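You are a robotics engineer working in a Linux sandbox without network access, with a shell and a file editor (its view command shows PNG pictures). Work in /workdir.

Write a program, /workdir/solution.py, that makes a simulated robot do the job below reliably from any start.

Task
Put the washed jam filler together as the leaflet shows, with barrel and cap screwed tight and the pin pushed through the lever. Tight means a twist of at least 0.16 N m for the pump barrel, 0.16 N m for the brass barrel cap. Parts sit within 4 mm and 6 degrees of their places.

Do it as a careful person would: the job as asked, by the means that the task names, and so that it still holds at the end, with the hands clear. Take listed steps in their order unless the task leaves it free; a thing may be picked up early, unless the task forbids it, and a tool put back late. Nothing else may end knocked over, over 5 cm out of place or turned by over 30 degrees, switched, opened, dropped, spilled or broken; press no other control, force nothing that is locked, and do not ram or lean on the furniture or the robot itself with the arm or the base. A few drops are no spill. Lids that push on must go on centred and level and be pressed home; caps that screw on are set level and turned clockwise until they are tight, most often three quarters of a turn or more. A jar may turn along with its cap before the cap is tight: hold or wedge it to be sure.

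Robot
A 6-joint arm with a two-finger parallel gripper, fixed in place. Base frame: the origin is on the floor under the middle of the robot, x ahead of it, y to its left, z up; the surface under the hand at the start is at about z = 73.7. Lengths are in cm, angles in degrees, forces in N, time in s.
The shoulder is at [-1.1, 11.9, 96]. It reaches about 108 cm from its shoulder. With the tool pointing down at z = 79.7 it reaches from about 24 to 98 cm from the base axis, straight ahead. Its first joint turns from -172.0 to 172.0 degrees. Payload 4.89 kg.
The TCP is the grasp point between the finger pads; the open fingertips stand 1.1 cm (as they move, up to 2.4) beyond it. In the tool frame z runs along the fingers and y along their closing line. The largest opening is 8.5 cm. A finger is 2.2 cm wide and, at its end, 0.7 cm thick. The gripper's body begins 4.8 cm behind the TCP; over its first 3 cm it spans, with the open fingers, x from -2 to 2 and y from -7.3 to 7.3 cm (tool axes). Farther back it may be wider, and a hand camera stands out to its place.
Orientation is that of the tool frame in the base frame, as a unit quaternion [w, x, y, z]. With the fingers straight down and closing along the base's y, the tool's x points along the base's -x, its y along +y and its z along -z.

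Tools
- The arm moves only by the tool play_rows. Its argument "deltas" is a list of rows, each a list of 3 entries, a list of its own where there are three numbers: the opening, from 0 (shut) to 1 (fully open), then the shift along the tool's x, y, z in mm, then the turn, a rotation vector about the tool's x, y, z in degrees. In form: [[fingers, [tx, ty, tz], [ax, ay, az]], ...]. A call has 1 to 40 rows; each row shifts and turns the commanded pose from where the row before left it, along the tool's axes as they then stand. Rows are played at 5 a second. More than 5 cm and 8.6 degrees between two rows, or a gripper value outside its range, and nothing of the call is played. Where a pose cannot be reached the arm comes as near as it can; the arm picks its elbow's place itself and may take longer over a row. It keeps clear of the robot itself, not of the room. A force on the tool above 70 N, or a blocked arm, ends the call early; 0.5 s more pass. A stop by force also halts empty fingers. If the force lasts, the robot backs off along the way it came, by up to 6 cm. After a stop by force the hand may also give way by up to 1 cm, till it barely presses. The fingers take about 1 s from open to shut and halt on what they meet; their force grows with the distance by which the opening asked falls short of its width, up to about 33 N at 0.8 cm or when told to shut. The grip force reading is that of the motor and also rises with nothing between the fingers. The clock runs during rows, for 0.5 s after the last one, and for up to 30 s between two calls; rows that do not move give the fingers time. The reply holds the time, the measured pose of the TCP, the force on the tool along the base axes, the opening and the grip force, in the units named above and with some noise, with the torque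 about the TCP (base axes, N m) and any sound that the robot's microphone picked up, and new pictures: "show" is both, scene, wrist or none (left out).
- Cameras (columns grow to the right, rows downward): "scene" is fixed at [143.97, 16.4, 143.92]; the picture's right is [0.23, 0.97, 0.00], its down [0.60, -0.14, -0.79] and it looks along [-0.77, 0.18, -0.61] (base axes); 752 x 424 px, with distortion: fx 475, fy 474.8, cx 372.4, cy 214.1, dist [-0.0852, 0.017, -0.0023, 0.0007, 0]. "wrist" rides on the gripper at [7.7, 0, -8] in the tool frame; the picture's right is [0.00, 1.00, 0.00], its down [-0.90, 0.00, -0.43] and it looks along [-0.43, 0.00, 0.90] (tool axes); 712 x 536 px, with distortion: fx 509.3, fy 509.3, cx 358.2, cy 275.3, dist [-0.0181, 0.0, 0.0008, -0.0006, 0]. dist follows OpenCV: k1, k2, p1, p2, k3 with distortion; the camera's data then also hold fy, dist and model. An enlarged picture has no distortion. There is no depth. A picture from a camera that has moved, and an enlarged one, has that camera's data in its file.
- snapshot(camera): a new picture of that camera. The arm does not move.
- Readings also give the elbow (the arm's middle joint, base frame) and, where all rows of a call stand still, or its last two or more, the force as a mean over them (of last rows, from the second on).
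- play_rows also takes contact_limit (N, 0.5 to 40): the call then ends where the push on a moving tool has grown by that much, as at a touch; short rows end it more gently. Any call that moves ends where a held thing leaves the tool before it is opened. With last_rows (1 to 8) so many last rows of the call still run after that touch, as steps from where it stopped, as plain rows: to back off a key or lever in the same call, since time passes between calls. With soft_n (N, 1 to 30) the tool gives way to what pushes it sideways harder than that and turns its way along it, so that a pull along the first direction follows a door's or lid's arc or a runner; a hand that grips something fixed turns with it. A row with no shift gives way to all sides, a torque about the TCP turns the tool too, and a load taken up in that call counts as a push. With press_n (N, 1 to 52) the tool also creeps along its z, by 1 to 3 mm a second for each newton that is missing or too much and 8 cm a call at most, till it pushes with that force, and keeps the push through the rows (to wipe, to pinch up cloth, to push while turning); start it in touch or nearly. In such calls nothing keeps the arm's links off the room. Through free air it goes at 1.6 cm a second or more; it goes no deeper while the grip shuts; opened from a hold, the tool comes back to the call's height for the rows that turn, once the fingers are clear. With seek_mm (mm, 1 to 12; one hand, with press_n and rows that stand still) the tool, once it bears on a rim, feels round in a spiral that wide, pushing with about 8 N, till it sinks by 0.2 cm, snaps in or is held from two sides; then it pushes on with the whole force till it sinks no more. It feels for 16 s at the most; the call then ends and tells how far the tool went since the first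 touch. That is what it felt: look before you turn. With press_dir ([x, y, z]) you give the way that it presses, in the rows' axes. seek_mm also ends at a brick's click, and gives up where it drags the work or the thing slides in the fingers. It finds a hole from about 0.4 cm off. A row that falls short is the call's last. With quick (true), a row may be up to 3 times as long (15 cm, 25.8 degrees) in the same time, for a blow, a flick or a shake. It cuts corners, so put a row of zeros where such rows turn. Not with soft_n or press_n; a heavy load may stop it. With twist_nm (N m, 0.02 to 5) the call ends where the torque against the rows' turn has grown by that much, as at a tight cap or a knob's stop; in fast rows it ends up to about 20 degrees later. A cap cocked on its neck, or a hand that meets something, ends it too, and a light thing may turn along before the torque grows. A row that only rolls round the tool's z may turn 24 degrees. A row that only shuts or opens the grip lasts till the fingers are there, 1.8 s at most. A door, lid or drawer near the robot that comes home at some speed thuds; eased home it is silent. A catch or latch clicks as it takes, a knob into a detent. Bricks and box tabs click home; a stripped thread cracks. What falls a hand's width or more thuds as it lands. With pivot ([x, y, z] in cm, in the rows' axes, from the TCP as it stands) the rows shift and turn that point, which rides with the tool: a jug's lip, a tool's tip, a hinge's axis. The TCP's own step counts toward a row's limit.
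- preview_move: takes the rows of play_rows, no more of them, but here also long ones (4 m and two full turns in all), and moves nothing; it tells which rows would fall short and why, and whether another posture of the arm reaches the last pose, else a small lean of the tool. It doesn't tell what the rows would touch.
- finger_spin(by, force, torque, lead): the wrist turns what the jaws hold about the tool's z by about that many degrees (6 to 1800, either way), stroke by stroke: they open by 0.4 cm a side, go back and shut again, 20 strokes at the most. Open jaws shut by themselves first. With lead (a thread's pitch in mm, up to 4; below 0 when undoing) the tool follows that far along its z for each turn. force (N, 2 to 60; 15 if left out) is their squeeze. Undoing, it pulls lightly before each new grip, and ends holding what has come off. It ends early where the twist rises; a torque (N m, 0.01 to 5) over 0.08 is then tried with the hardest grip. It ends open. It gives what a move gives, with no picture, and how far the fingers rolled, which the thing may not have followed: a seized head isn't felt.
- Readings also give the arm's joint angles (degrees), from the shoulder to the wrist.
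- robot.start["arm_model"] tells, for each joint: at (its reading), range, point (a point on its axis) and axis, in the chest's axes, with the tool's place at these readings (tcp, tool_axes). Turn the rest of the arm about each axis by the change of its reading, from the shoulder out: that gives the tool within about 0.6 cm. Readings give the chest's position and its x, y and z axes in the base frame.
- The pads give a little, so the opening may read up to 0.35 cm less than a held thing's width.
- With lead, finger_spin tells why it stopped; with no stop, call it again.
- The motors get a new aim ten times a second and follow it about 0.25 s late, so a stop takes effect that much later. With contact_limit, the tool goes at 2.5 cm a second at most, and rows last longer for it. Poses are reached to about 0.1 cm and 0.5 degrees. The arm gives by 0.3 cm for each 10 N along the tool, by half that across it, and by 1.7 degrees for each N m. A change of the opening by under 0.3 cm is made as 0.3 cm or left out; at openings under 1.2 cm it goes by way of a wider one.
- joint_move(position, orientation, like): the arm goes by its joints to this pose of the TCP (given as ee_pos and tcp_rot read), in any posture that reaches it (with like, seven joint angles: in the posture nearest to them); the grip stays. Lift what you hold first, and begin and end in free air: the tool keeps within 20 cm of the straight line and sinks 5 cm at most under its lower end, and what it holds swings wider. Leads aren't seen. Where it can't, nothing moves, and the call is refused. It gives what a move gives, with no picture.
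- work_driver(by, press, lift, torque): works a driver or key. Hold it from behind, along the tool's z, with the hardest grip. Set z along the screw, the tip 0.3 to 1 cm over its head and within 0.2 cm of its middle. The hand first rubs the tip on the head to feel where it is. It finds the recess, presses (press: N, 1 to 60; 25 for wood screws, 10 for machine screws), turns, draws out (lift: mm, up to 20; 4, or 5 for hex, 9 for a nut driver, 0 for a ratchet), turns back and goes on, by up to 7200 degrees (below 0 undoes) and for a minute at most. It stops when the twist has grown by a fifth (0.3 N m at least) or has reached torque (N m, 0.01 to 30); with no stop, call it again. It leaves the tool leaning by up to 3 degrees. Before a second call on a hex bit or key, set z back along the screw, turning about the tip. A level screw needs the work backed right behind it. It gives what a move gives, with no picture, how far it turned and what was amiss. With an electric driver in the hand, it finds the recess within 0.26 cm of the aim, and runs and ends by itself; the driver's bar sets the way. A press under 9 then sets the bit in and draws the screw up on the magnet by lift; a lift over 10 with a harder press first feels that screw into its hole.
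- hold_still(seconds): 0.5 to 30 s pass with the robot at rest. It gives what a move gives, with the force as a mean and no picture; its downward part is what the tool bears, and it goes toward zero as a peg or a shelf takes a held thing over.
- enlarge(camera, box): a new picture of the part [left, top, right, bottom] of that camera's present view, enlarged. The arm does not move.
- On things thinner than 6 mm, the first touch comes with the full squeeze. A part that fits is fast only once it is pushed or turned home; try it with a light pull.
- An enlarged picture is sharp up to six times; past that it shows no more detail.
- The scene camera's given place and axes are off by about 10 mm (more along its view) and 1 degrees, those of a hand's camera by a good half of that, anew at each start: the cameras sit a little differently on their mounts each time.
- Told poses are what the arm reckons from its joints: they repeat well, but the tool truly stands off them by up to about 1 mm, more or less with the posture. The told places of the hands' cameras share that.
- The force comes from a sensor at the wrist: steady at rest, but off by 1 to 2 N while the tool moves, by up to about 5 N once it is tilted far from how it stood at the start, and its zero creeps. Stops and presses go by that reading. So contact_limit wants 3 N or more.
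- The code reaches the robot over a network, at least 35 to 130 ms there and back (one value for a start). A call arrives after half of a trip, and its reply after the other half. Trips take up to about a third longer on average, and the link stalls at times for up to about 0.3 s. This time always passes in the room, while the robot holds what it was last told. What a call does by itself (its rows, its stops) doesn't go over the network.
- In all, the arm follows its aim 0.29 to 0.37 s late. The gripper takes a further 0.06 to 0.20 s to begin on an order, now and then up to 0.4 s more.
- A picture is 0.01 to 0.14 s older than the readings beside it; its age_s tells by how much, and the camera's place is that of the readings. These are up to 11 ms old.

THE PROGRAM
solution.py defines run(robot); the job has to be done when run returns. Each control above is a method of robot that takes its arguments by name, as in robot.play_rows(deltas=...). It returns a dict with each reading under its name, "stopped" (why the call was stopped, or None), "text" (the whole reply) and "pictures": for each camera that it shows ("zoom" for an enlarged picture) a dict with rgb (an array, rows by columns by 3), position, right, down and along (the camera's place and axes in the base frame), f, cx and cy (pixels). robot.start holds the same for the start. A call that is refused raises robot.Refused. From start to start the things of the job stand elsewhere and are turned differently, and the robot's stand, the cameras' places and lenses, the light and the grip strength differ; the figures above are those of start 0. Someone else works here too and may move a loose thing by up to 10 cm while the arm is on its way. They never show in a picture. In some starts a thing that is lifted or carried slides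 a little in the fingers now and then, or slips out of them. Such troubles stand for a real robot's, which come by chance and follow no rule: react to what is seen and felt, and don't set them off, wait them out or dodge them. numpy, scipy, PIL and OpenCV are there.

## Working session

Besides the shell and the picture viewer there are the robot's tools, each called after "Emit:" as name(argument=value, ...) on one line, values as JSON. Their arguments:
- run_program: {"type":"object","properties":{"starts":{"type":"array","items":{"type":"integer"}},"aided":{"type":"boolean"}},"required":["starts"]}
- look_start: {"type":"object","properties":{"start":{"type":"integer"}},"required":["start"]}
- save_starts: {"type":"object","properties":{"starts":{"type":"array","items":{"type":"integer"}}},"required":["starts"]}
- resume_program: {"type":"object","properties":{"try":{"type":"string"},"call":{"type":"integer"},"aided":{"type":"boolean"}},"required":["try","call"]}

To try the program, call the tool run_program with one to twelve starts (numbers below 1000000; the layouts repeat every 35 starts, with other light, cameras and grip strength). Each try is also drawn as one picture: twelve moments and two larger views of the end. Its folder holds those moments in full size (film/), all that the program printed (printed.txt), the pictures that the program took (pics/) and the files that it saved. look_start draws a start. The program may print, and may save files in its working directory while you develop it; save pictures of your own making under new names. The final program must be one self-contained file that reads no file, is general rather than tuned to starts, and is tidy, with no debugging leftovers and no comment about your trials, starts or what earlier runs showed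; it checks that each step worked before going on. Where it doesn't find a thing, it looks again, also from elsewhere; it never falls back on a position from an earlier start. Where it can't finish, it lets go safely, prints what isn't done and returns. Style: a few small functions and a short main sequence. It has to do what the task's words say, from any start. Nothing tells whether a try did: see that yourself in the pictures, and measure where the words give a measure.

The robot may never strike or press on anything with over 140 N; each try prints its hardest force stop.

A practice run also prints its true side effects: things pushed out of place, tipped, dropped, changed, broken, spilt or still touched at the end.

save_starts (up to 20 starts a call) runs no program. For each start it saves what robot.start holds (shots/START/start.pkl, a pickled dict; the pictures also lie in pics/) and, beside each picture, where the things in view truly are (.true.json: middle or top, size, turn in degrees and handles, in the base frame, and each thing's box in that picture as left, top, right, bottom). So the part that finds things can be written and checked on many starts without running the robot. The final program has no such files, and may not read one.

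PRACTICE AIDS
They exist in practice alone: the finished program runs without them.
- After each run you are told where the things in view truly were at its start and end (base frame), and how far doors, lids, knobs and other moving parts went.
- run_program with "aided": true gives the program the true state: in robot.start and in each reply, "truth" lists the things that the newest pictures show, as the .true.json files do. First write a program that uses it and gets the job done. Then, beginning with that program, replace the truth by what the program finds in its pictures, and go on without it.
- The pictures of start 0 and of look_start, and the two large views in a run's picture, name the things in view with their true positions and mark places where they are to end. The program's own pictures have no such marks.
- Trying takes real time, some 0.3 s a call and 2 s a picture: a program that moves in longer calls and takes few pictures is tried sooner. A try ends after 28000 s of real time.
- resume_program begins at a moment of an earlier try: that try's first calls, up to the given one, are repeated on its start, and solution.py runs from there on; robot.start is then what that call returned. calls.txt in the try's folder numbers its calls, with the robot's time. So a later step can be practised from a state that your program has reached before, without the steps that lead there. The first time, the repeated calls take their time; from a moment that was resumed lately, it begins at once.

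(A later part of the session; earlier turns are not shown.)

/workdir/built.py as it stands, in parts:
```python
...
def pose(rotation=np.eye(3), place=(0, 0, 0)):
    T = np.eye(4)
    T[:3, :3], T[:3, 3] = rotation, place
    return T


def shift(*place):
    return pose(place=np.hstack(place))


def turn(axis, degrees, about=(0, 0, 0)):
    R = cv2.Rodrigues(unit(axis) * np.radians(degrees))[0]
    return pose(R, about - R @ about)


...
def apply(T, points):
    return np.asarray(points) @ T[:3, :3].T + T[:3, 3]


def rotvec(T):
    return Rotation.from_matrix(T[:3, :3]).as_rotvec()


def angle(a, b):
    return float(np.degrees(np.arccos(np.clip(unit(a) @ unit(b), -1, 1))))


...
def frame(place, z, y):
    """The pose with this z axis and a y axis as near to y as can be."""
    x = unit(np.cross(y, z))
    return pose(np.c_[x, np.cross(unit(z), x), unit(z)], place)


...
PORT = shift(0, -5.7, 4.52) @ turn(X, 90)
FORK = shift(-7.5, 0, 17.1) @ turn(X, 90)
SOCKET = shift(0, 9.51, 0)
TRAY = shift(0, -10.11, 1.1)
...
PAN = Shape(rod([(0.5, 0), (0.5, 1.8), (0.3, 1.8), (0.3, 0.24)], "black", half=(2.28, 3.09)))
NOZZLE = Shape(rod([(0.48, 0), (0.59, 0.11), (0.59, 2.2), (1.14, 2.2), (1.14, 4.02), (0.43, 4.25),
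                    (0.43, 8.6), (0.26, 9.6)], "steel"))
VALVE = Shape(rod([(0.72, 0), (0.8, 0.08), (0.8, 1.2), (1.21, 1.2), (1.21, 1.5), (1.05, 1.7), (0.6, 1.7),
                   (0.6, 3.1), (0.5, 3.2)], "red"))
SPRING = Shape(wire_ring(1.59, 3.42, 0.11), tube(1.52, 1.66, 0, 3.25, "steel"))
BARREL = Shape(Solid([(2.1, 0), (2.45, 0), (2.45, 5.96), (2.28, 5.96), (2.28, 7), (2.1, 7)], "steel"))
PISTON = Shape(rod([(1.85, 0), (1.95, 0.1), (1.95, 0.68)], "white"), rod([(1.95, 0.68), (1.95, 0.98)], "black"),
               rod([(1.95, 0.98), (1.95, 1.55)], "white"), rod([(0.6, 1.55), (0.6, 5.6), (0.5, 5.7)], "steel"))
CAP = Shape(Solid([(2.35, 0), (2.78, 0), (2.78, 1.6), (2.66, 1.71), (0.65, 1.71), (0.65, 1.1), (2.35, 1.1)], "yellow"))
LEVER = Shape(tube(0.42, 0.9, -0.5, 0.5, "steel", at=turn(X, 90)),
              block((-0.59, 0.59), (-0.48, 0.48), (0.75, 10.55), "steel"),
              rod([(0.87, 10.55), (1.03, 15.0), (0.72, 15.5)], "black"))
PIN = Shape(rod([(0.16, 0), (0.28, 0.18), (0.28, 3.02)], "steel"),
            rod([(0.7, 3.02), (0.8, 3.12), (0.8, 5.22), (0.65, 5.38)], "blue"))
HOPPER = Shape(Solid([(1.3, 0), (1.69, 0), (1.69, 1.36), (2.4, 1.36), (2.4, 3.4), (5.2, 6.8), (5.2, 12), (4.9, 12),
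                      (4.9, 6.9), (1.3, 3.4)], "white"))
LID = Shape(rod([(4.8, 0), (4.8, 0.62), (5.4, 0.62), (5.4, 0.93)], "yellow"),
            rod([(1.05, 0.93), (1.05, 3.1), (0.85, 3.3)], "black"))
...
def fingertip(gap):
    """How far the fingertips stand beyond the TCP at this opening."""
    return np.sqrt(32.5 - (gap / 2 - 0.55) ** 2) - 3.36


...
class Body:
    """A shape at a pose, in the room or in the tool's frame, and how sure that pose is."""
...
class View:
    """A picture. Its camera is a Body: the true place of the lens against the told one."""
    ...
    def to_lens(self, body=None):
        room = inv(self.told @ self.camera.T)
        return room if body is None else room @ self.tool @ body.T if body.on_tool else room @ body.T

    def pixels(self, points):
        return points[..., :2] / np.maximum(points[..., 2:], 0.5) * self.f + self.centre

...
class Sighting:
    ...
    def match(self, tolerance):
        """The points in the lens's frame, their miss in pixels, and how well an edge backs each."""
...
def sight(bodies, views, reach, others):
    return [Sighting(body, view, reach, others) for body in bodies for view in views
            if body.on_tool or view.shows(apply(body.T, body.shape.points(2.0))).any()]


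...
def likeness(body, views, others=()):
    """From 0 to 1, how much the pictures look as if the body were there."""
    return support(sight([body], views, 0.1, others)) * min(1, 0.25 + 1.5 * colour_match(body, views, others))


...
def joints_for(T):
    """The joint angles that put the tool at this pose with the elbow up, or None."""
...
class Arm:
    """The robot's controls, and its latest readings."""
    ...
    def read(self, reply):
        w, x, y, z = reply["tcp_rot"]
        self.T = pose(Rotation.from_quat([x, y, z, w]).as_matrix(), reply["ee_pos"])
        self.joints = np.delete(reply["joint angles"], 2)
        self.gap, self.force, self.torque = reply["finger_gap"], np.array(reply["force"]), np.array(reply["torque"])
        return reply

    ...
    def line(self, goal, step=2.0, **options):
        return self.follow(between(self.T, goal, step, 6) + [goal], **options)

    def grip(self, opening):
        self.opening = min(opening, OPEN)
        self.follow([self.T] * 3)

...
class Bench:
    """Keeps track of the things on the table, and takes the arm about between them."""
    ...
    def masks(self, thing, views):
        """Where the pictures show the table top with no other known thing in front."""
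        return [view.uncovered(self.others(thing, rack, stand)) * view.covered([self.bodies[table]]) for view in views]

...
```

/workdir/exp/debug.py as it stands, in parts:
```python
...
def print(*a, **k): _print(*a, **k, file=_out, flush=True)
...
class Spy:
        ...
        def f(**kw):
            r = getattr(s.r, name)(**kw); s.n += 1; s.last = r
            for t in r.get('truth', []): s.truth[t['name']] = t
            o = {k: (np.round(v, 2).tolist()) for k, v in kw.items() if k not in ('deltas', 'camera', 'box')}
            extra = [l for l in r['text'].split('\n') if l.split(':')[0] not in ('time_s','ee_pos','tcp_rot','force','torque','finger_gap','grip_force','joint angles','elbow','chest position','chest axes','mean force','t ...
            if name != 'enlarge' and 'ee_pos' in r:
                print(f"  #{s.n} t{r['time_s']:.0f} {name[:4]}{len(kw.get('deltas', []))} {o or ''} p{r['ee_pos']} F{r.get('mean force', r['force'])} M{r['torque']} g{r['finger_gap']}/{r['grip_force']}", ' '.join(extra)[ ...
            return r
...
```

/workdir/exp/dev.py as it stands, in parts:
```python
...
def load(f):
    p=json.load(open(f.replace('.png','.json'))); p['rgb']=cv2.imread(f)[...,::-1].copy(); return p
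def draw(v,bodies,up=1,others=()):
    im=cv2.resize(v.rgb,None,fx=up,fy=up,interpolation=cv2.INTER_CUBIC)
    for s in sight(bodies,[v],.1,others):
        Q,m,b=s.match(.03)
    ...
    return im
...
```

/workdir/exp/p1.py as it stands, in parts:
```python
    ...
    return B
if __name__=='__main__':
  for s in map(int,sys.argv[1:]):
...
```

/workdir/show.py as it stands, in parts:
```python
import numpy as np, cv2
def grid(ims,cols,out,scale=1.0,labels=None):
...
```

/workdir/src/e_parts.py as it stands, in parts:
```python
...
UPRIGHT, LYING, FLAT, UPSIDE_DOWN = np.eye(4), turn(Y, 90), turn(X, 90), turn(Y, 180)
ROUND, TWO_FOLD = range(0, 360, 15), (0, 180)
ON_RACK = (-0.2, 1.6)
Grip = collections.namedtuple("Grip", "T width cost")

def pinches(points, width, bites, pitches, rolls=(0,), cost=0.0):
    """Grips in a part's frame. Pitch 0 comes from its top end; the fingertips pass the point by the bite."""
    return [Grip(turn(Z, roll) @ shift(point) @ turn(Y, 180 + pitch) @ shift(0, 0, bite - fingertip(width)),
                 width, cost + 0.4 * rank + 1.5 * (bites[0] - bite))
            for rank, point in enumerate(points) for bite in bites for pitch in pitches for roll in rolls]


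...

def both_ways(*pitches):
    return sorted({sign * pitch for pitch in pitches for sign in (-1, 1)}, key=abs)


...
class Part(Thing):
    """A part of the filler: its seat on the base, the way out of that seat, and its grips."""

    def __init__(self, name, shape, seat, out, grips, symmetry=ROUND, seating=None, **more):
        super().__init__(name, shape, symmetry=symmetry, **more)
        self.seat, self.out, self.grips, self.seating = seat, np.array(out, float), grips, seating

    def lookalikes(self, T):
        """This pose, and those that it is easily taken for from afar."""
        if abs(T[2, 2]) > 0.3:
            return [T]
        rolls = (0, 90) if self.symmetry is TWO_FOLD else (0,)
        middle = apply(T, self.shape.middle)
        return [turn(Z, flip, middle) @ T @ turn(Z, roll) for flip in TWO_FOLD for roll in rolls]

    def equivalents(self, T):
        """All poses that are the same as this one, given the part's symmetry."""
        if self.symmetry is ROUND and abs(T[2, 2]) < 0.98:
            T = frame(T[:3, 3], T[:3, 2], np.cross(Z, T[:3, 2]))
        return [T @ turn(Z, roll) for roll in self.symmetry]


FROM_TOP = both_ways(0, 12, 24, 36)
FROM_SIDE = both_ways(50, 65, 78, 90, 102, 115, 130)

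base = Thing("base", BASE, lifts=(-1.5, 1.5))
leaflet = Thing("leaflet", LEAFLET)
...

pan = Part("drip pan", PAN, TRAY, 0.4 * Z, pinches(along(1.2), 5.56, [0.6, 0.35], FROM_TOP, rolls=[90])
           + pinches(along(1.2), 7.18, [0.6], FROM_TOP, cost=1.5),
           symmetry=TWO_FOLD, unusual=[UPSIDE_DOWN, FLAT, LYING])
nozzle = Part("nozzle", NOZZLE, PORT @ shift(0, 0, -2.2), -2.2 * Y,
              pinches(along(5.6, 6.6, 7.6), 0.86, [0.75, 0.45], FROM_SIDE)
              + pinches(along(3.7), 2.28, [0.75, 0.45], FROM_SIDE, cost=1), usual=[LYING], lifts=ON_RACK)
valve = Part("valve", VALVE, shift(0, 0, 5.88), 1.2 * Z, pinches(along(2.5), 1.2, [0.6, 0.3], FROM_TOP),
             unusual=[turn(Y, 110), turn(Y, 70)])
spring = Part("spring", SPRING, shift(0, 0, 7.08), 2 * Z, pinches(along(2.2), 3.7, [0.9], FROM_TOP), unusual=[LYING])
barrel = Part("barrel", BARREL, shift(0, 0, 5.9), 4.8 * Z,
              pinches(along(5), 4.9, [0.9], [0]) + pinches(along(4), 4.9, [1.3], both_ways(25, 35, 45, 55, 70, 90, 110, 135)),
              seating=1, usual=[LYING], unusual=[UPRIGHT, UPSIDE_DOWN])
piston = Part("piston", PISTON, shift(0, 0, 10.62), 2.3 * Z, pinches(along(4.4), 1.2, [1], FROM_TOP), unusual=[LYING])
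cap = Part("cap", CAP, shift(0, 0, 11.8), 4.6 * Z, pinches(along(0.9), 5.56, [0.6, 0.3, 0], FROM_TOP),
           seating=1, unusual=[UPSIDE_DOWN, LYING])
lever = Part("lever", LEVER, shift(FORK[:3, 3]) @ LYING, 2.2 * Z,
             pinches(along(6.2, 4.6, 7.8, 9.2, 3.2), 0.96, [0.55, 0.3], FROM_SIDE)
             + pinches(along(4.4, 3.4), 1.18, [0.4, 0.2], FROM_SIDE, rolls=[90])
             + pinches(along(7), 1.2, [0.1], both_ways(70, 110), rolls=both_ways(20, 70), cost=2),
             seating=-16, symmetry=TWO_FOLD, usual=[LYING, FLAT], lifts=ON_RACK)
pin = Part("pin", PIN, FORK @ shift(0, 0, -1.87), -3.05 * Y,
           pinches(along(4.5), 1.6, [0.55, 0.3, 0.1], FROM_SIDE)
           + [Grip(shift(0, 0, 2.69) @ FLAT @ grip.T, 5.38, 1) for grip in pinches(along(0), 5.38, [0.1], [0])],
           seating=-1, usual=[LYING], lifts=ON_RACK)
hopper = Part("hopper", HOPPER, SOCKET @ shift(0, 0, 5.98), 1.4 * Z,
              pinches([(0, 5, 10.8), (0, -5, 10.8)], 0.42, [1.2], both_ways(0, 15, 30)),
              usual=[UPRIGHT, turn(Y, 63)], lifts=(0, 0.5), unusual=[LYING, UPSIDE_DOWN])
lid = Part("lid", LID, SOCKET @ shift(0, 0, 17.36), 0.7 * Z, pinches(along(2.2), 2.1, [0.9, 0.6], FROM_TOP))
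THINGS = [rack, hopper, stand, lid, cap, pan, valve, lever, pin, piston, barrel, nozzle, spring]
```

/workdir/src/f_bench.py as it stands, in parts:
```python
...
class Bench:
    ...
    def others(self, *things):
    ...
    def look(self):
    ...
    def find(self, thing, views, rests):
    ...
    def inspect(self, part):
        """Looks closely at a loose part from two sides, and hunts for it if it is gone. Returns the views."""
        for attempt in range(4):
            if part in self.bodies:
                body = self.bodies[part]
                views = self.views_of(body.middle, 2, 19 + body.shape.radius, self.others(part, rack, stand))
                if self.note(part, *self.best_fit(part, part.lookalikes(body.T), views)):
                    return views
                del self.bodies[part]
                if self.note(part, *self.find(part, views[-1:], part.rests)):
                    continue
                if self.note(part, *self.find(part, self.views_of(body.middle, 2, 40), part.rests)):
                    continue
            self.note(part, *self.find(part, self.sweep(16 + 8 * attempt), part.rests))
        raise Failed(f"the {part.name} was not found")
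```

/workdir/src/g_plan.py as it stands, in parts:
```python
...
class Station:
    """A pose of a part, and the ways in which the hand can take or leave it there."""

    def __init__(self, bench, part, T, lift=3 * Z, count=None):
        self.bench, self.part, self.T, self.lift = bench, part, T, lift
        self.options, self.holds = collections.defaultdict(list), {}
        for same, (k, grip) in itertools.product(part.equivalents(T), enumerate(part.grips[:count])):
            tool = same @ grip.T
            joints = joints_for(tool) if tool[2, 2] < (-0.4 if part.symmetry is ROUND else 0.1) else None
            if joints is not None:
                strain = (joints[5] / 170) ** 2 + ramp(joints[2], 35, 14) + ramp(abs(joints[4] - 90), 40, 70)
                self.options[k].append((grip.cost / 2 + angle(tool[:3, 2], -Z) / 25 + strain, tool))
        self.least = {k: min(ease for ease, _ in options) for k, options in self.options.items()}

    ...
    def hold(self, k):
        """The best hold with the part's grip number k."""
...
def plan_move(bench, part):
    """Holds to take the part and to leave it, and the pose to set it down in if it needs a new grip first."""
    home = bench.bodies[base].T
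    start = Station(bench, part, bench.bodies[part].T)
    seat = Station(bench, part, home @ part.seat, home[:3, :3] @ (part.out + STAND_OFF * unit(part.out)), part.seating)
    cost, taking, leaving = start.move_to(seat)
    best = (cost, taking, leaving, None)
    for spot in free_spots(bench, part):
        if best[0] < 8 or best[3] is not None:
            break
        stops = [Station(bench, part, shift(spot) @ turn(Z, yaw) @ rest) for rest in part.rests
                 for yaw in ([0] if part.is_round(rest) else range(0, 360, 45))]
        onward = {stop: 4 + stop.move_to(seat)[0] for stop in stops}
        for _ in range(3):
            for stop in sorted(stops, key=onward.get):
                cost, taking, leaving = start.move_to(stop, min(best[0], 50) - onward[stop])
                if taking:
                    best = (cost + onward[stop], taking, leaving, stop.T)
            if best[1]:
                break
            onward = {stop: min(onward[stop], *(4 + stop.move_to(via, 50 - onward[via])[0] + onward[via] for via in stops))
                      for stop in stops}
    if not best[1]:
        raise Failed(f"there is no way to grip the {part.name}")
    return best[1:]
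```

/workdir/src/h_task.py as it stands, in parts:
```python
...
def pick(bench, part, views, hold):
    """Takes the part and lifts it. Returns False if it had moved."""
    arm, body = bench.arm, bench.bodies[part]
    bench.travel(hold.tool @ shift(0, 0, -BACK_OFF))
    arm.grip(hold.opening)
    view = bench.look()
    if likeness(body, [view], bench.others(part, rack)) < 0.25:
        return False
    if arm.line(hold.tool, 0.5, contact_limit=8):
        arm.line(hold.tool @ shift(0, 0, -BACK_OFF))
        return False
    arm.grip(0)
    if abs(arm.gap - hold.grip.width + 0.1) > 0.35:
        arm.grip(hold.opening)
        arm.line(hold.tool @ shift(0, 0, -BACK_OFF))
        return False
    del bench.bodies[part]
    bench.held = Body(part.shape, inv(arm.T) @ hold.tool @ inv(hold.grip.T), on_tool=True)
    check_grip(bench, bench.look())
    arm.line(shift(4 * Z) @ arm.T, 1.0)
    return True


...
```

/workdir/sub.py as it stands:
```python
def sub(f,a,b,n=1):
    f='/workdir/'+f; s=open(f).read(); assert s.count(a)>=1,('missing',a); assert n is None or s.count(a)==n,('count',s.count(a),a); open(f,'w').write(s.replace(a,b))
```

Emit:
run_program(starts=[0], aided=true)

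```text
start 0: the program ran to its end; ended at 117 s after 49 calls; force stops 0; side effects: none; picture: runs/010_start0/film.png
truly, at the start (base frame, cm): jam filler base middle [72.3, 34.6, 82.9], turned 127.0 degrees; black drip pan middle [43.0, 67.5, 74.6], turned -149.0 degrees; filling nozzle middle [94.5, 27.6, 75.4], turned 121.0 degrees; red valve middle [55.0, 60.6, 75.3], turned -129.0 degrees; pump spring middle [38.0, 60.8, 75.5], turned -99.0 degrees; white piston middle [51.9, 34.8, 76.5], turned 46.0 degrees; pump lever middle [90.4, 14.5, 76.3], turned 125.0 degrees; pivot pin middle [89.3, -3.2, 74.5], turned -43.0 degrees; jam hopper middle [61.2, 8.8, 79.7], turned -87.0 degrees; orange hopper lid middle [75.3, -0.4, 75.4], turned 137.0 degrees; pump barrel middle [57.0, 44.9, 76.2], turned 106.0 degrees; brass barrel cap middle [67.9, 52.5, 74.6], turned -33.0 degrees; jam filler leaflet middle [29.3, 37.7, 87.0], turned 130.0 degrees
truly, at the end (base frame, cm): jam filler base middle [72.3, 34.6, 82.9], turned 127.0 degrees; black drip pan middle [50.4, 69.7, 74.6], turned -152.0 degrees; filling nozzle middle [94.5, 27.6, 75.4], turned 121.0 degrees; red valve middle [55.0, 60.6, 75.3], turned -129.0 degrees; pump spring middle [38.0, 60.8, 75.5], turned -99.0 degrees; white piston middle [51.9, 34.8, 76.5], turned 46.0 degrees; pump lever middle [90.4, 14.5, 76.3], turned 125.0 degrees; pivot pin middle [89.3, -3.2, 74.5], turned -43.0 degrees; jam hopper middle [61.2, 8.8, 79.7], turned -87.0 degrees; orange hopper lid middle [75.3, -0.4, 75.4], turned 137.0 degrees; pump barrel middle [57.0, 44.9, 76.2], turned 106.0 degrees; brass barrel cap middle [67.9, 52.5, 74.6], turned -33.0 degrees; jam filler leaflet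 middle [29.3, 37.7, 87.0], turned 130.0 degrees
                          ~^^^^^^^^^
  File "solution.py", line 1183, in plan_move
    raise Failed(f"there is no way to grip the {part.name}")
<run_path>.Failed: there is no way to grip the drip pan
```

```bash
cd /workdir && sed -n '/== pan/,$p' runs/010_start0/log.txt | grep -v "look$" | cut -c1-200 | head -24
cat > exp/rep.py <<'E'
exec(open('/workdir/exp/dev.py').read())
def rundir(r): return glob.glob(f'/workdir/runs/{r}')[0]
def replay(r):
    """call number -> (view, log entry)"""
    L=pickle.load(open(rundir(r)+'/log.pkl','rb')); cam=Body(None,L[-1]['camera'],[.6]*3+[.4]*3); cam.prior=np.eye(4)
    class Lazy(dict):
        def __missing__(s,n):
            e=E[n]; s[n]=View(load(f'{rundir(r)}/pics/{n:03d}_zoom.png'),cam,e['tool'],e['gap']); s[n].n=n; return s[n]
    E={e['n']:e for e in L}
    return Lazy(),E
def bodies_of(e): return {globals()[k]:Body(globals()[k].shape,T,globals()[k].doubt) for k,T in e['bodies'].items()}
def held_of(e): return [] if e['held'] is None else [Body(globals()[e['part']].shape,e['held'],on_tool=True)]
def bench_of(r,e,V):
    class R: start=pickle.load(open(f'/workdir/shots/0/start.pkl','rb'))
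    B=Bench(Arm(R)); B.bodies=bodies_of(e); B.camera=V[e['n']].camera; B.arm.T=e['tool']; B.arm.gap=e['gap']; B.arm.joints=joints_for(e['tool']); return B
if __name__=='__main__' and len(sys.argv)>2:
    V,E=replay(sys.argv[1]); ims=[]; ns=[int(a) for a in sys.argv[3:]]; keys=sorted(E)
    for n in ns:
        e=E[abs(n)]; nxt=E[keys[min(keys.index(abs(n))+1,len(keys)-1)]]
        bs=[b for t,b in bodies_of(nxt if e['held'] is None and nxt['held'] is None else e).items() if t is not table]+held_of(e)
        ims.append(draw(V[n],bs,1,bs) if n>0 else V[-n].rgb)
    grid(ims,min(3,len(ims)),'/workdir/v/a.png',float(sys.argv[2]),[str(n) for n in ns])
E
python3 exp/rep.py 010_start0 .6 32 34 37 39 41 43
```

```text
== pan after call 30
  #31 t82 play17  p[42.37, 63.56, 87.42] F[-0.1, 0.78, -0.42] M[-0.04, 0.0, 0.0] g8.5/0.0 
  #33 t86 play17  p[39.4, 68.8, 87.48] F[0.46, 0.29, -0.39] M[-0.02, 0.02, 0.0] g8.5/0.0 
 fit pan 0.65 [43.   67.48 74.65] z[0.01 0.   1.  ] [32, 34]
 plan 0.1s cost 0.4 open 7.6 tilt 0 q[ 51.  51.  72. 123.  90. -69.] cost 0.4 open 7.6 tilt 0 q[ 21.  60.  52. 113.  90. -16.] grip [-0.   -0.    2.74] z[ 0.  0. -1.] x[-0. -1. -0.] 
  #35 t92 play22  p[43.01, 67.5, 81.56] F[0.03, 0.68, 0.18] M[-0.11, 0.0, 0.01] g8.5/0.0 
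  #36 t94 play3  p[43.0, 67.5, 81.57] F[0.01, 0.71, 0.31] M[-0.11, 0.0, 0.01] g7.63/0.0 
  #38 t97 play12 {'contact_limit': 8} p[43.11, 67.54, 76.79] F[0.3, 0.0, 5.5] M[0.08, -0.2, 0.01] g7.66/2.3 
  #39 t99 play3  p[43.03, 67.52, 76.48] F[0.06, 0.35, 1.42] M[-0.04, 0.02, 0.01] g0.0/25.7 
  #40 t102 play3  p[43.03, 67.52, 76.49] F[-0.02, 0.44, 0.05] M[-0.11, -0.01, 0.0] g7.56/0.1 
  #41 t103 play4  p[42.99, 67.47, 81.49] F[-0.2, 0.3, -0.2] M[-0.05, -0.02, -0.01] g7.56/0.1 
  #42 t105 play6  p[43.71, 63.59, 87.47] F[-0.35, 0.16, 0.0] M[-0.11, -0.05, -0.01] g7.56/0.0 
  #44 t110 play17  p[39.14, 67.53, 87.5] F[0.56, 0.54, -0.24] M[-0.06, 0.09, -0.01] g7.56/0.0 
 fit pan 0.02 [42.97 67.41 74.65] z[0.01 0.   1.  ] [43, 45]
 fit pan 0.78 [50.32 69.76 74.69] z[-0. -0. -1.] [45]
  #46 t112 play5  p[46.38, 69.7, 87.51] F[0.66, 0.85, -0.12] M[-0.1, 0.03, -0.01] g7.56/0.0 
  #48 t117 play17  p[50.97, 65.95, 87.65] F[-0.35, 0.62, -0.5] M[-0.08, -0.03, -0.01] g7.56/0.0 
 fit pan 0.79 [50.44 69.74 74.62] z[-0.   -0.01 -1.  ] [47, 49]
Traceback (most recent call last):
  File "solution.py", line 1362, in run
    try: _run(Spy(robot))
         ~~~~^^^^^^^^^^^^
  File "solution.py", line 1311, in run
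    mount(bench, part)Traceback (most recent call last):
  File "/workdir/exp/rep.py", line 21, in <module>
    ims.append(draw(V[n],bs,1,bs) if n>0 else V[-n].rgb)
                    ~^^^
  File "/workdir/exp/rep.py", line 8, in __missing__
    e=E[n]; s[n]=View(load(f'{rundir(r)}/pics/{n:03d}_zoom.png'),cam,e['tool'],e['gap']); s[n].n=n; return s[n]
                      ~~~~^^^^^^^^^^^^^^^^^^^^^^^^^^^^^^^^^^^^^^
  File "<string>", line 10, in load
FileNotFoundError: [Errno 2] No such file or directory: '/workdir/runs/010_start0/pics/032_zoom.json'
```

View /workdir/v/a.png

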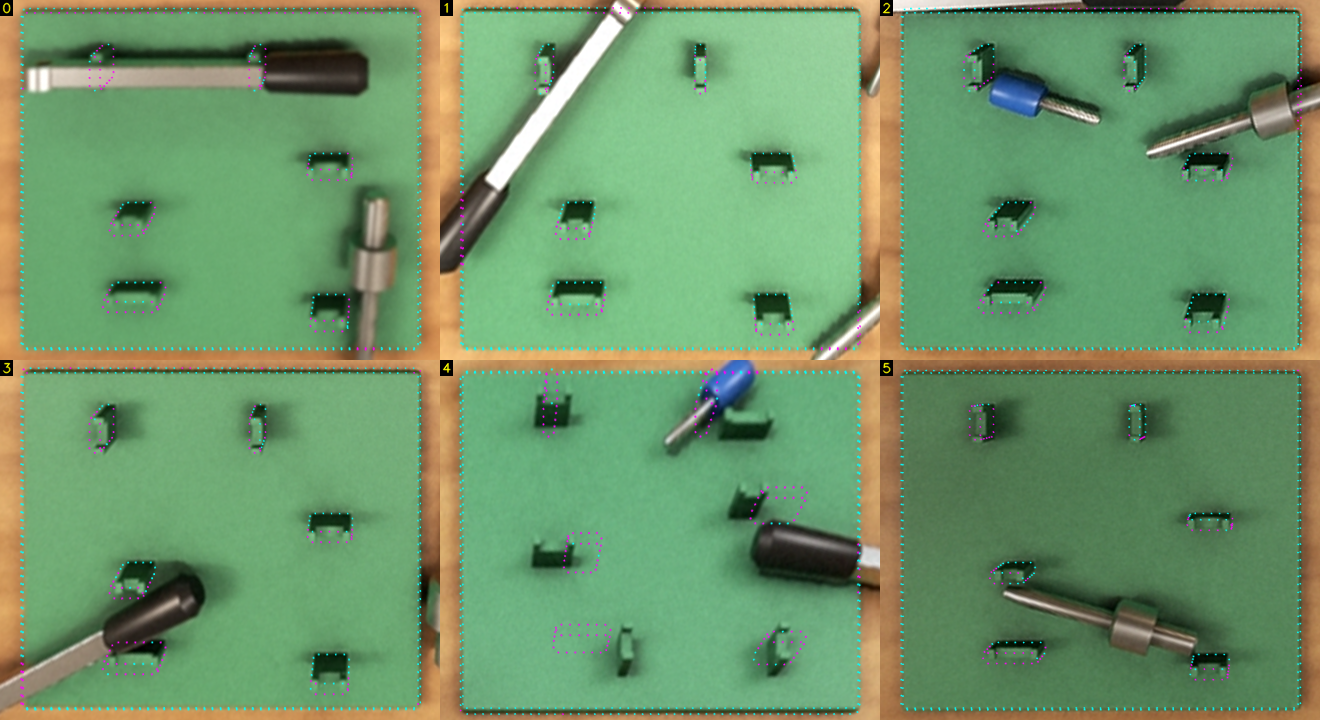

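```bash
cd /workdir && ls runs/010_start0/pics | grep png | tr '\n' ' '; ls runs/009_start0/pics | grep png | tr '\n' ' '; ls runs/010_start0; df -h . | tail -1; du -sh runs
```

```text
000_scene.png 000_wrist.png 002_zoom.png 005_zoom.png 007_zoom.png 010_zoom.png 012_zoom.png 015_zoom.png 017_zoom.png 020_zoom.png 022_zoom.png 025_zoom.png 028_zoom.png 030_zoom.png 033_zoom.png 035_zoom.png 038_zoom.png 041_zoom.png 043_zoom.png 047_zoom.png 055_zoom.png 057_zoom.png 060_zoom.png 062_zoom.png 000_scene.png 000_wrist.png 002_zoom.png 005_zoom.png 007_zoom.png 010_zoom.png 012_zoom.png 015_zoom.png 017_zoom.png 020_zoom.png 022_zoom.png 025_zoom.png 028_zoom.png 030_zoom.png 033_zoom.png 035_zoom.png 038_zoom.png 041_zoom.png 043_zoom.png 047_zoom.png 051_zoom.png 056_zoom.png 061_zoom.png 067_zoom.png 070_zoom.png 074_zoom.png 077_zoom.png 081_zoom.png 085_zoom.png 091_zoom.png 094_zoom.png 097_zoom.png 101_zoom.png 104_zoom.png 109_zoom.png 115_zoom.png 117_zoom.png 120_zoom.png 127_zoom.png 129_zoom.png 133_zoom.png 139_zoom.png 142_zoom.png 145_zoom.png 152_zoom.png 154_zoom.png 157_zoom.png calls.txt
film
film.png
log.pkl
log.txt
pics
printed.txt
solution.py
/dev/vda        252G  2.0G   80G   3% /
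470M	runs
```

```bash
cd /workdir && python3 - <<'E'
from sub import sub
sub('exp/rep.py',"load(f'{rundir(r)}/pics/{n:03d}_zoom.png')","load(F[sorted(E).index(n)])")
sub('exp/rep.py',"    E={e","    F=sorted(glob.glob(rundir(r)+'/pics/*_zoom.png'),key=lambda f:int(f.split('/')[-1].split('_')[0]))\n    E={e")
E
cat > exp/crop.py <<'E'
__name__='x'
exec(open('/workdir/exp/rep.py').read())
def crop(v,b,size=380,others=(),raw=False,rad=None,mid=None):
    c=apply(v.to_lens(b),b.shape.middle if mid is None else mid); r=v.f*(rad or b.shape.radius*1.1)/c[2]; u=v.pixels(c); k=size/2/r
    M=np.array([[k,0,size/2-k*u[0]],[0,k,size/2-k*u[1]]]); im=cv2.warpAffine(v.rgb,M,(size,size),flags=cv2.INTER_CUBIC)
    for s in [] if raw else sight([b],[v],.1,others):
        Q,m,bb=s.match(.03)
        for p,w in zip(v.pixels(Q)@M[:,:2].T+M[:,2],bb): cv2.circle(im,tuple(np.round(p*16).astype(int)),9,(0,255,255) if w>.35 else (255,0,255),-1,cv2.LINE_AA,4)
    return im
E
cat > /tmp/t.py <<'E'
exec(open('/workdir/exp/crop.py').read())
V,E=replay('009_start0'); b=bodies_of(E[37])[pan]; n=bodies_of(E[58])[nozzle]
ims=[crop(V[32],b),crop(V[34],b),crop(V[37],b),crop(V[44],held_of(E[44])[0]),crop(V[53],n),crop(V[55],n),crop(V[61],held_of(E[61])[0]),crop(V[68],held_of(E[68])[0])]
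grid(ims,4,'v/a.png',1)
E
python3 /tmp/t.py
```

```text
(no output)
```

View /workdir/v/a.png

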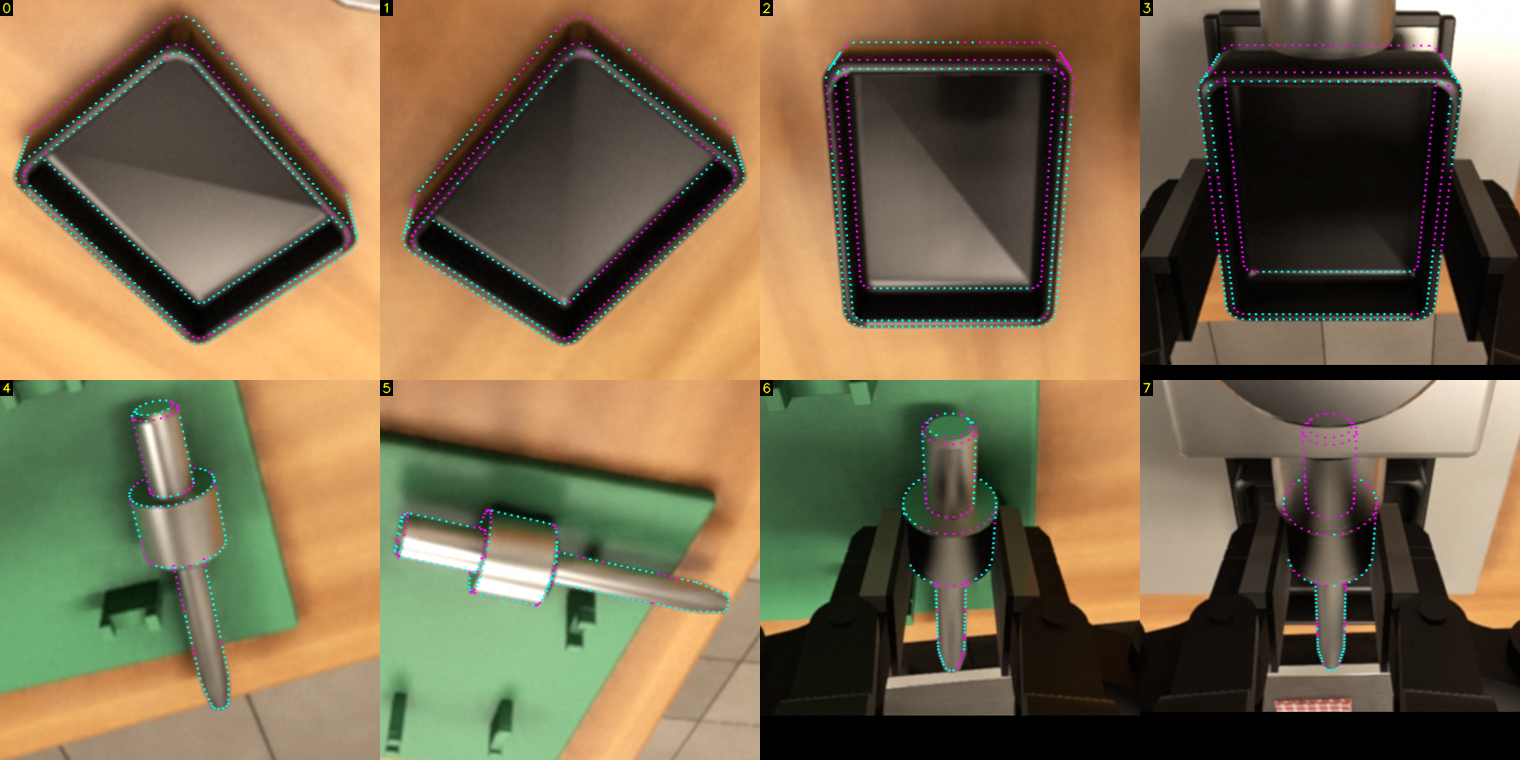

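```bash
cd /workdir && python3 - <<'E'
from sub import sub
s=open('src/e_parts.py').read()
i=s.index('def pinches'); j=s.index('def both_ways')
s=s[:i]+'''def pinches(points, width, bites, pitches, roll=0, cost=0.0):
    """Grips in a part's frame. Pitch 0 comes from its top end; the fingertips pass the point by the bite."""
    return [Grip(turn(Z, roll) @ shift(point) @ turn(Y, 180 + pitch) @ shift(0, 0, bite - fingertip(width)),
                 width, cost + 2 * (bites[0] - bite)) for point in points for bite in bites for pitch in pitches]


def side_pinches(heights, width, depths, roll=0, cost=0.0):
    """Grips across a thin part that lies low. The pads' leading corners pass its axis by the depth."""
    grips = []
    for (rank, height), depth, lean, flip in itertools.product(enumerate(heights), depths, both_ways(0, 14, 28, 42), TWO_FOLD):
        slope, side = np.tan(np.radians(abs(lean) + 0.01)), np.sign(lean + 0.01)
        touch = min(depth * (slope + 1 / slope), 2.2 * np.hypot(1, slope))
        corner = shift(depth, 0, height + side * (touch / 2 - depth * slope))
        grips.append(Grip(turn(Z, roll) @ corner @ turn(Y, 90 + lean) @ shift(1.1 * side, 0, -fingertip(width)) @ turn(Z, flip),
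                          width, cost + 0.4 * rank + 3 * (depths[0] - depth)))
    return grips


'''+s[j:]
i=s.index('FROM_TOP = '); j=s.index('base = Thing')
s=s[:i]+'FROM_TOP = both_ways(0, 12, 24, 36)\n\n'+s[j:]
i=s.index('pan = Part'); j=s.index('THINGS = ')
s=s[:i]+'''pan = Part("drip pan", PAN, TRAY, 0.4 * Z,
           pinches([1.2 * Z], 5.56, [0.6, 0.35], FROM_TOP, roll=90),
           pinches([1.2 * Z], 7.18, [0.6], FROM_TOP, cost=1.5),
           symmetry=TWO_FOLD, unusual=[UPSIDE_DOWN, FLAT])
nozzle = Part("nozzle", NOZZLE, PORT @ shift(0, 0, -2.2), -2.2 * Y,
              side_pinches([3.6], 2.28, [0.8, 0.5]) + side_pinches([5.7, 7.2], 0.86, [0.8, 0.5, 0.25], cost=0.6),
              usual=[LYING], lifts=ON_RACK)
valve = Part("valve", VALVE, shift(0, 0, 5.9), 1.2 * Z, pinches([2.5 * Z], 1.2, [0.6, 0.3], FROM_TOP),
             unusual=[turn(Y, 110), turn(Y, 70)])
spring = Part("spring", SPRING, shift(0, 0, 7.08), 2 * Z, pinches([2.2 * Z], 3.7, [0.9], FROM_TOP), unusual=[LYING])
barrel = Part("barrel", BARREL, shift(0, 0, 5.9), 4.8 * Z, pinches([5 * Z], 4.9, [0.9], [0]),
              pinches([4 * Z], 4.9, [1.3], both_ways(25, 35, 45, 55, 70, 90, 110, 135)),
              usual=[LYING], unusual=[UPRIGHT, UPSIDE_DOWN])
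piston = Part("piston", PISTON, shift(0, 0, 10.62), 2.3 * Z, pinches([4.4 * Z], 1.2, [1], FROM_TOP), unusual=[LYING])
cap = Part("cap", CAP, shift(0, 0, 11.8), 4.6 * Z, pinches([0.9 * Z], 5.56, [0.6], [0]),
           pinches([0.9 * Z], 5.56, [0.3, 0], FROM_TOP, cost=0.6), unusual=[UPSIDE_DOWN, LYING])
lever = Part("lever", LEVER, shift(FORK[:3, 3]) @ LYING, 2.2 * Z,
             side_pinches([6.2, 7.8, 4.6, 9.2, 2.8], 0.96, [0.55, 0.3]),
             side_pinches([6.2, 9.2, 3.2], 1.18, [0.45, 0.2], roll=90),
             symmetry=TWO_FOLD, usual=[LYING, FLAT], lifts=ON_RACK)
pin = Part("pin", PIN, FORK @ shift(0, 0, -1.87), -3.05 * Y, side_pinches([4.45], 1.6, [0.55, 0.3]),
           [Grip(shift(0, 0, 2.69) @ FLAT @ grip.T, 5.38, 1) for grip in pinches([0.6 * X, -0.6 * X], 5.38, [0.3], [0])],
           usual=[LYING], lifts=ON_RACK)
hopper = Part("hopper", HOPPER, SOCKET @ shift(0, 0, 5.98), 1.4 * Z,
              pinches([(0, 5, 10.8), (0, -5, 10.8)], 0.42, [1.2], both_ways(0, 15, 30)),
              usual=[UPRIGHT, turn(Y, 63)], lifts=(0, 0.5), unusual=[LYING])
lid = Part("lid", LID, SOCKET @ shift(0, 0, 17.36), 0.7 * Z, pinches([2.2 * Z], 2.1, [0.9, 0.6], FROM_TOP))
'''+s[j:]
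open('src/e_parts.py','w').write(s)
sub('src/e_parts.py','grips, symmetry=ROUND, seating=None, **more):','grips, spare_grips=(), symmetry=ROUND, **more):')
sub('src/e_parts.py','np.array(out, float), grips, seating','np.array(out, float), [*grips, *spare_grips], len(grips)')
sub('src/e_parts.py','and its grips."""','and its grips.\n\n    The spare grips serve only to set it down in a handier pose.\n    """')
sub('src/g_plan.py','''lift=3 * Z, count=None):''','''lift=3 * Z, count=None, rolls=(0,)):''')
sub('src/g_plan.py','''        for same, (k, grip) in itertools.product(part.equivalents(T), enumerate(part.grips[:count])):
            tool = same @ grip.T''','''        for same, roll, (k, grip) in itertools.product(part.equivalents(T), rolls, enumerate(part.grips[:count])):
            tool = same @ turn(Z, roll) @ grip.T''')
sub('src/g_plan.py','grip.cost / 2 + angle(tool[:3, 2], -Z) / 25','grip.cost / 2 + (angle(tool[:3, 2], -Z) + abs(roll)) / 25')
sub('src/g_plan.py','start = Station(bench, part, bench.bodies[part].T)','start = Station(bench, part, bench.bodies[part].T, rolls=both_ways(0, 8, 16) if part is lever else [0])')
sub('src/h_task.py','''    if arm.line(hold.tool, 0.5, contact_limit=8):''','''    if arm.line(hold.tool, 0.5, contact_limit=5) or likeness(body, [bench.look()], bench.others(part, rack)) < 0.25:''')
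sub('src/f_bench.py','self.find(part, views[-1:], part.rests)','self.find(part, views[-1:], part.usual)')
E
./build.sh exp/debug.py
cat > p1.sh <<'E'
export OMP_NUM_THREADS=1 OPENBLAS_NUM_THREADS=1; (python3 exp/p1.py 0 1 2 3 4 5 6 7 8 9 > /tmp/a.txt 2>&1 &  python3 exp/p1.py 10 11 12 13 14 15 16 17 18 19 > /tmp/b.txt 2>&1; wait); cat /tmp/a.txt /tmp/b.txt
E
sh p1.sh | sed 's/barrel[^|]*|//'
```

```text
1372 solution.py

 0:  
 1:  cap 1s c2.1 t24 c1.8 t24 STOP | 
 2:  
 3: nozzle 2s c3.6 t15 c0.8 t0  |  pin 3s c4.7 t45 c0.9 t0 STOP | 
 4:  
 5:  lever 52s Failed('there is no way to grip the lever') | pin 20s Failed('there is no way to grip the pin') | 
 6:  pin 1s c1.9 t14 c1.2 t14  | 
 7: nozzle 2s c2.4 t20 c1.7 t14  |  
 8:  lever 2s c4.7 t21 c1.8 t14  | pin 13s Failed('there is no way to grip the pin') | 
 9:  
 10:  
 11:  pin 19s Failed('there is no way to grip the pin') | 
 12:  lever 47s Failed('there is no way to grip the lever') | pin 17s Failed('there is no way to grip the pin') | 
 13:  lever 0s c2.3 t29 c1.7 t28  | 
 14: nozzle 4s c2.0 t28 c3.0 t31  |  lever 47s Failed('there is no way to grip the lever') | pin 11s Failed('there is no way to grip the pin') | 
 15:  pin 1s c1.2 t14 c1.8 t14  | 
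 16: nozzle 3s c3.9 t20 c1.5 t14  |  pin 19s Failed('there is no way to grip the pin') | 
 17: nozzle 1s c2.9 t15 c0.8 t0  |  pin 2s c3.6 t28 c1.9 t28  | 
 18:  lever 53s Failed('there is no way to grip the lever') | 
 19: nozzle 3s c1.5 t14 c2.7 t14  |  lever 0s c2.2 t28 c1.7 t28  | pin 19s Failed('there is no way to grip the pin') | 
```

Emit:
run_program(starts=[0], aided=true)

```text
start 0: the program ran to its end; ended at 223 s after 108 calls; force stops 0; side effects: none; picture: runs/011_start0/film.png
truly, at the start (base frame, cm): jam filler base middle [72.3, 34.6, 82.9], turned 127.0 degrees; black drip pan middle [43.0, 67.5, 74.6], turned -149.0 degrees; filling nozzle middle [94.5, 27.6, 75.4], turned 121.0 degrees; red valve middle [55.0, 60.6, 75.3], turned -129.0 degrees; pump spring middle [38.0, 60.8, 75.5], turned -99.0 degrees; white piston middle [51.9, 34.8, 76.5], turned 46.0 degrees; pump lever middle [90.4, 14.5, 76.3], turned 125.0 degrees; pivot pin middle [89.3, -3.2, 74.5], turned -43.0 degrees; jam hopper middle [61.2, 8.8, 79.7], turned -87.0 degrees; orange hopper lid middle [75.3, -0.4, 75.4], turned 137.0 degrees; pump barrel middle [57.0, 44.9, 76.2], turned 106.0 degrees; brass barrel cap middle [67.9, 52.5, 74.6], turned -33.0 degrees; jam filler leaflet middle [29.3, 37.7, 87.0], turned 130.0 degrees
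truly, at the end (base frame, cm): jam filler base middle [72.3, 34.6, 82.9], turned 127.0 degrees; black drip pan middle [78.9, 42.0, 75.8], turned 127.0 degrees; filling nozzle middle [95.0, 27.8, 75.5], turned 120.0 degrees; red valve middle [55.0, 60.6, 75.3], turned -129.0 degrees; pump spring middle [38.0, 60.8, 75.5], turned -99.0 degrees; pump lever middle [90.7, 14.8, 76.3], turned 125.0 degrees; pivot pin middle [89.3, -3.2, 74.5], turned -43.0 degrees; jam hopper middle [61.2, 8.8, 79.7], turned -87.0 degrees; orange hopper lid middle [75.3, -0.4, 75.4], turned 137.0 degrees; pump barrel middle [57.0, 44.9, 76.2], turned 106.0 degrees; brass barrel cap middle [67.9, 52.5, 74.6], turned -33.0 degrees; green drying rack middle [95.2, 18.8, 75.0], turned 125.0 degrees; green hopper stand middle [73.5, 14.0, 74.4], turned 130.0 degrees
() - t
                                 ~^^^^^^^^^
  File "solution.py", line 1312, in mount
    raise Failed(f"the {part.name} could not be fitted")
<run_path>.Failed: the nozzle could not be fitted
```

```bash
cd /workdir && grep "fit rack" runs/011_start0/log.txt; sed -n '/== nozzle/,$p' runs/011_start0/log.txt | cut -c1-290 | head -30;  python3 exp/rep.py 011_start0 .7 56 59 -59
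```

```text
 fit rack 0.10 [69.04 32.11 75.09] z[-0.  0.  1.] [2, 4, 6, 8, 10, 12, 14, 16, 18, 20]
== nozzle after call 52
  #53 t130 play11  p[67.33, 34.84, 106.96] F[-0.43, 0.34, 0.09] M[-0.07, 0.08, -0.01] g8.47/0.0 
  #54 look
  #55 t132 play8  p[80.4, 20.79, 107.01] F[-0.47, 0.42, 0.12] M[-0.17, -0.11, 0.02] g8.47/0.0 
  #56 look
  #57 t135 play8  p[89.34, 4.78, 105.88] F[0.17, 0.22, -0.17] M[-0.1, 0.01, 0.0] g8.47/0.1 
  #58 look
  #59 t138 play9  p[72.75, -11.13, 107.06] F[-1.04, 0.16, -0.52] M[-0.07, -0.03, 0.01] g8.47/0.0 
  #60 look
  #61 t140 play9  p[59.33, 4.83, 107.04] F[-0.61, 0.53, -0.37] M[-0.06, -0.08, -0.01] g8.47/0.1 
  #62 look
  #63 t143 play9  p[45.41, 18.93, 107.05] F[-0.63, 0.58, -0.2] M[-0.06, -0.02, 0.01] g8.47/0.0 
  #64 look
  #65 t146 play9  p[33.25, 31.23, 106.89] F[-0.41, 0.76, -0.04] M[-0.05, 0.01, 0.0] g8.47/0.0 
  #66 look
  #67 t148 play9  p[21.42, 45.93, 107.05] F[-0.18, 0.83, 0.08] M[-0.06, 0.05, 0.01] g8.47/0.1 
  #68 look
  #69 t152 play12  p[42.88, 64.08, 106.9] F[0.21, 0.67, 0.3] M[-0.08, -0.03, 0.02] g8.47/0.0 
  #70 look
  #71 t154 play8  p[54.8, 49.22, 107.2] F[0.22, 0.06, -0.07] M[-0.07, 0.02, 0.02] g8.47/0.1 
  #72 look
 fit nozzle 0.55 [94.48 27.51 75.57] z[0.86 0.51 0.  ] [54, 56, 58, 60, 62, 64, 66, 68, 70, 72]
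  #73 t160 play15  p[90.43, 27.55, 88.76] F[0.46, 0.37, -0.34] M[-0.05, 0.01, -0.01] g8.47/0.1 
  #74 look
  #75 t164 play14  p[93.4, 21.72, 87.99] F[-0.84, 0.45, -0.88] M[-0.02, -0.13, -0.05] g8.47/0.0 
  #76 look
 fit nozzle 0.62 [94.53 27.54 75.55] z[0.86 0.51 0.  ] [74, 76]
 plan 0.5s cost 1.0 open 2.9 tilt 14 q[  8.  69.  40. 122.  84. -23.] cost 1.0 open 2.9 tilt 14 q[ 19.  51.  71. 136.  86. -17.] grip [-1.74  0.    5.27] z[0.97 0.   0.24] x[ 0.24  0.   -0.97] 
  #77 t167 play10  p[93.9, 27.14, 82.17] F[0.3, 0.6, -0.66] M[-0.08, 0.0, -0.01] g8.47/0.0 
  #78 t169 play3  p[93.9, 27.14, 82.18] F[0.19, 0.49, -0.67] M[-0.07, 0.02, -0.01] g2.87/0.0 Traceback (most recent call last):
  File "/workdir/exp/rep.py", line 20, in <module>
    e=E[abs(n)]; nxt=E[keys[min(keys.index(abs(n))+1,len(keys)-1)]]
      ~^^^^^^^^
KeyError: 59
```

View /workdir/v/a.png

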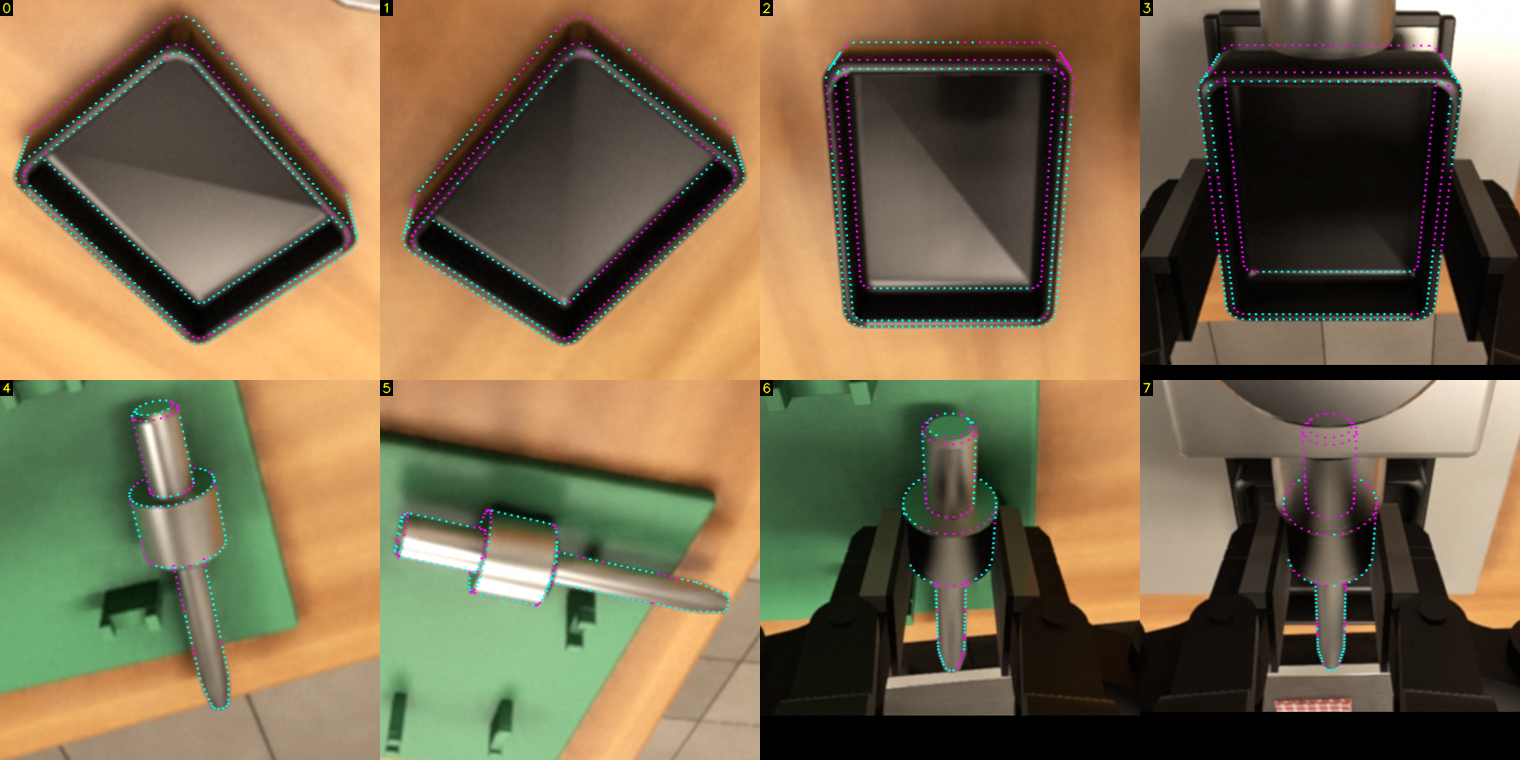

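```bash
cd /workdir && grep " fit" runs/011_start0/log.txt | head -16 | cut -c1-60; cat > /tmp/t.py <<'E'
exec(open('/workdir/exp/crop.py').read())
V,E=replay('011_start0'); B=bench_of(0,E[32],V); views=[V[n] for n in range(2,21,2)]; print(B.bodies[table].T[:3,3], np.degrees(rotvec(B.bodies[table].T)))
M=B.masks(rack,views)
grid([np.where(m[...,None]>0,v.rgb,v.rgb//3) for v,m in zip(views,M)],5,'v/a.png',.4)
E
python3 /tmp/t.py
```

```text
 fit base 0.67 [72.22 34.51 83.01] z[-0.  0.  1.] [2, 4, 6, 
 fit leaflet 0.88 [29.29 37.68 86.69] z[0. 0. 1.] [2, 4, 6, 
 fit rack 0.10 [69.04 32.11 75.09] z[-0.  0.  1.] [2, 4, 6, 
 fit hopper 0.83 [61.12  8.77 79.78] z[0. 0. 1.] [2, 4, 6, 8
 fit stand 0.90 [73.46 14.03 74.48] z[0. 0. 1.] [2, 4, 6, 8,
 fit lid 0.86 [75.22 -0.44 75.46] z[-0. -0.  1.] [2, 4, 6, 8
 fit cap 0.90 [67.84 52.45 74.61] z[ 0. -0.  1.] [2, 4, 6, 8
 fit pan 0.69 [42.98 67.45 74.66] z[ 0. -0.  1.] [2, 4, 6, 8
 fit valve 0.70 [55.01 60.57 75.37] z[ 0. -0.  1.] [2, 4, 6,
 fit lever 0.71 [90.27 14.61 76.34] z[-0.58  0.81 -0.  ] [2,
 fit pin 0.65 [89.32 -3.16 74.56] z[-0.67 -0.74 -0.04] [2, 4
 fit piston 0.69 [51.88 34.72 76.66] z[0. 0. 1.] [2, 4, 6, 8
 fit barrel 0.55 [56.89 44.9  76.2 ] z[-0.29  0.96  0.  ] [2
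 fit nozzle 0.37 [94.47 27.62 75.66] z[0.87 0.5  0.02] [2, 4
 fit spring 0.80 [38.04 60.73 75.55] z[ 0. -0.  1.] [2, 4, 6
 fit pan 0.64 [43.   67.45 74.62] z[0.01 0.   1.  ] [32, 34]
[62.07 27.93 73.8 ] [  0.   0. 130.]
```

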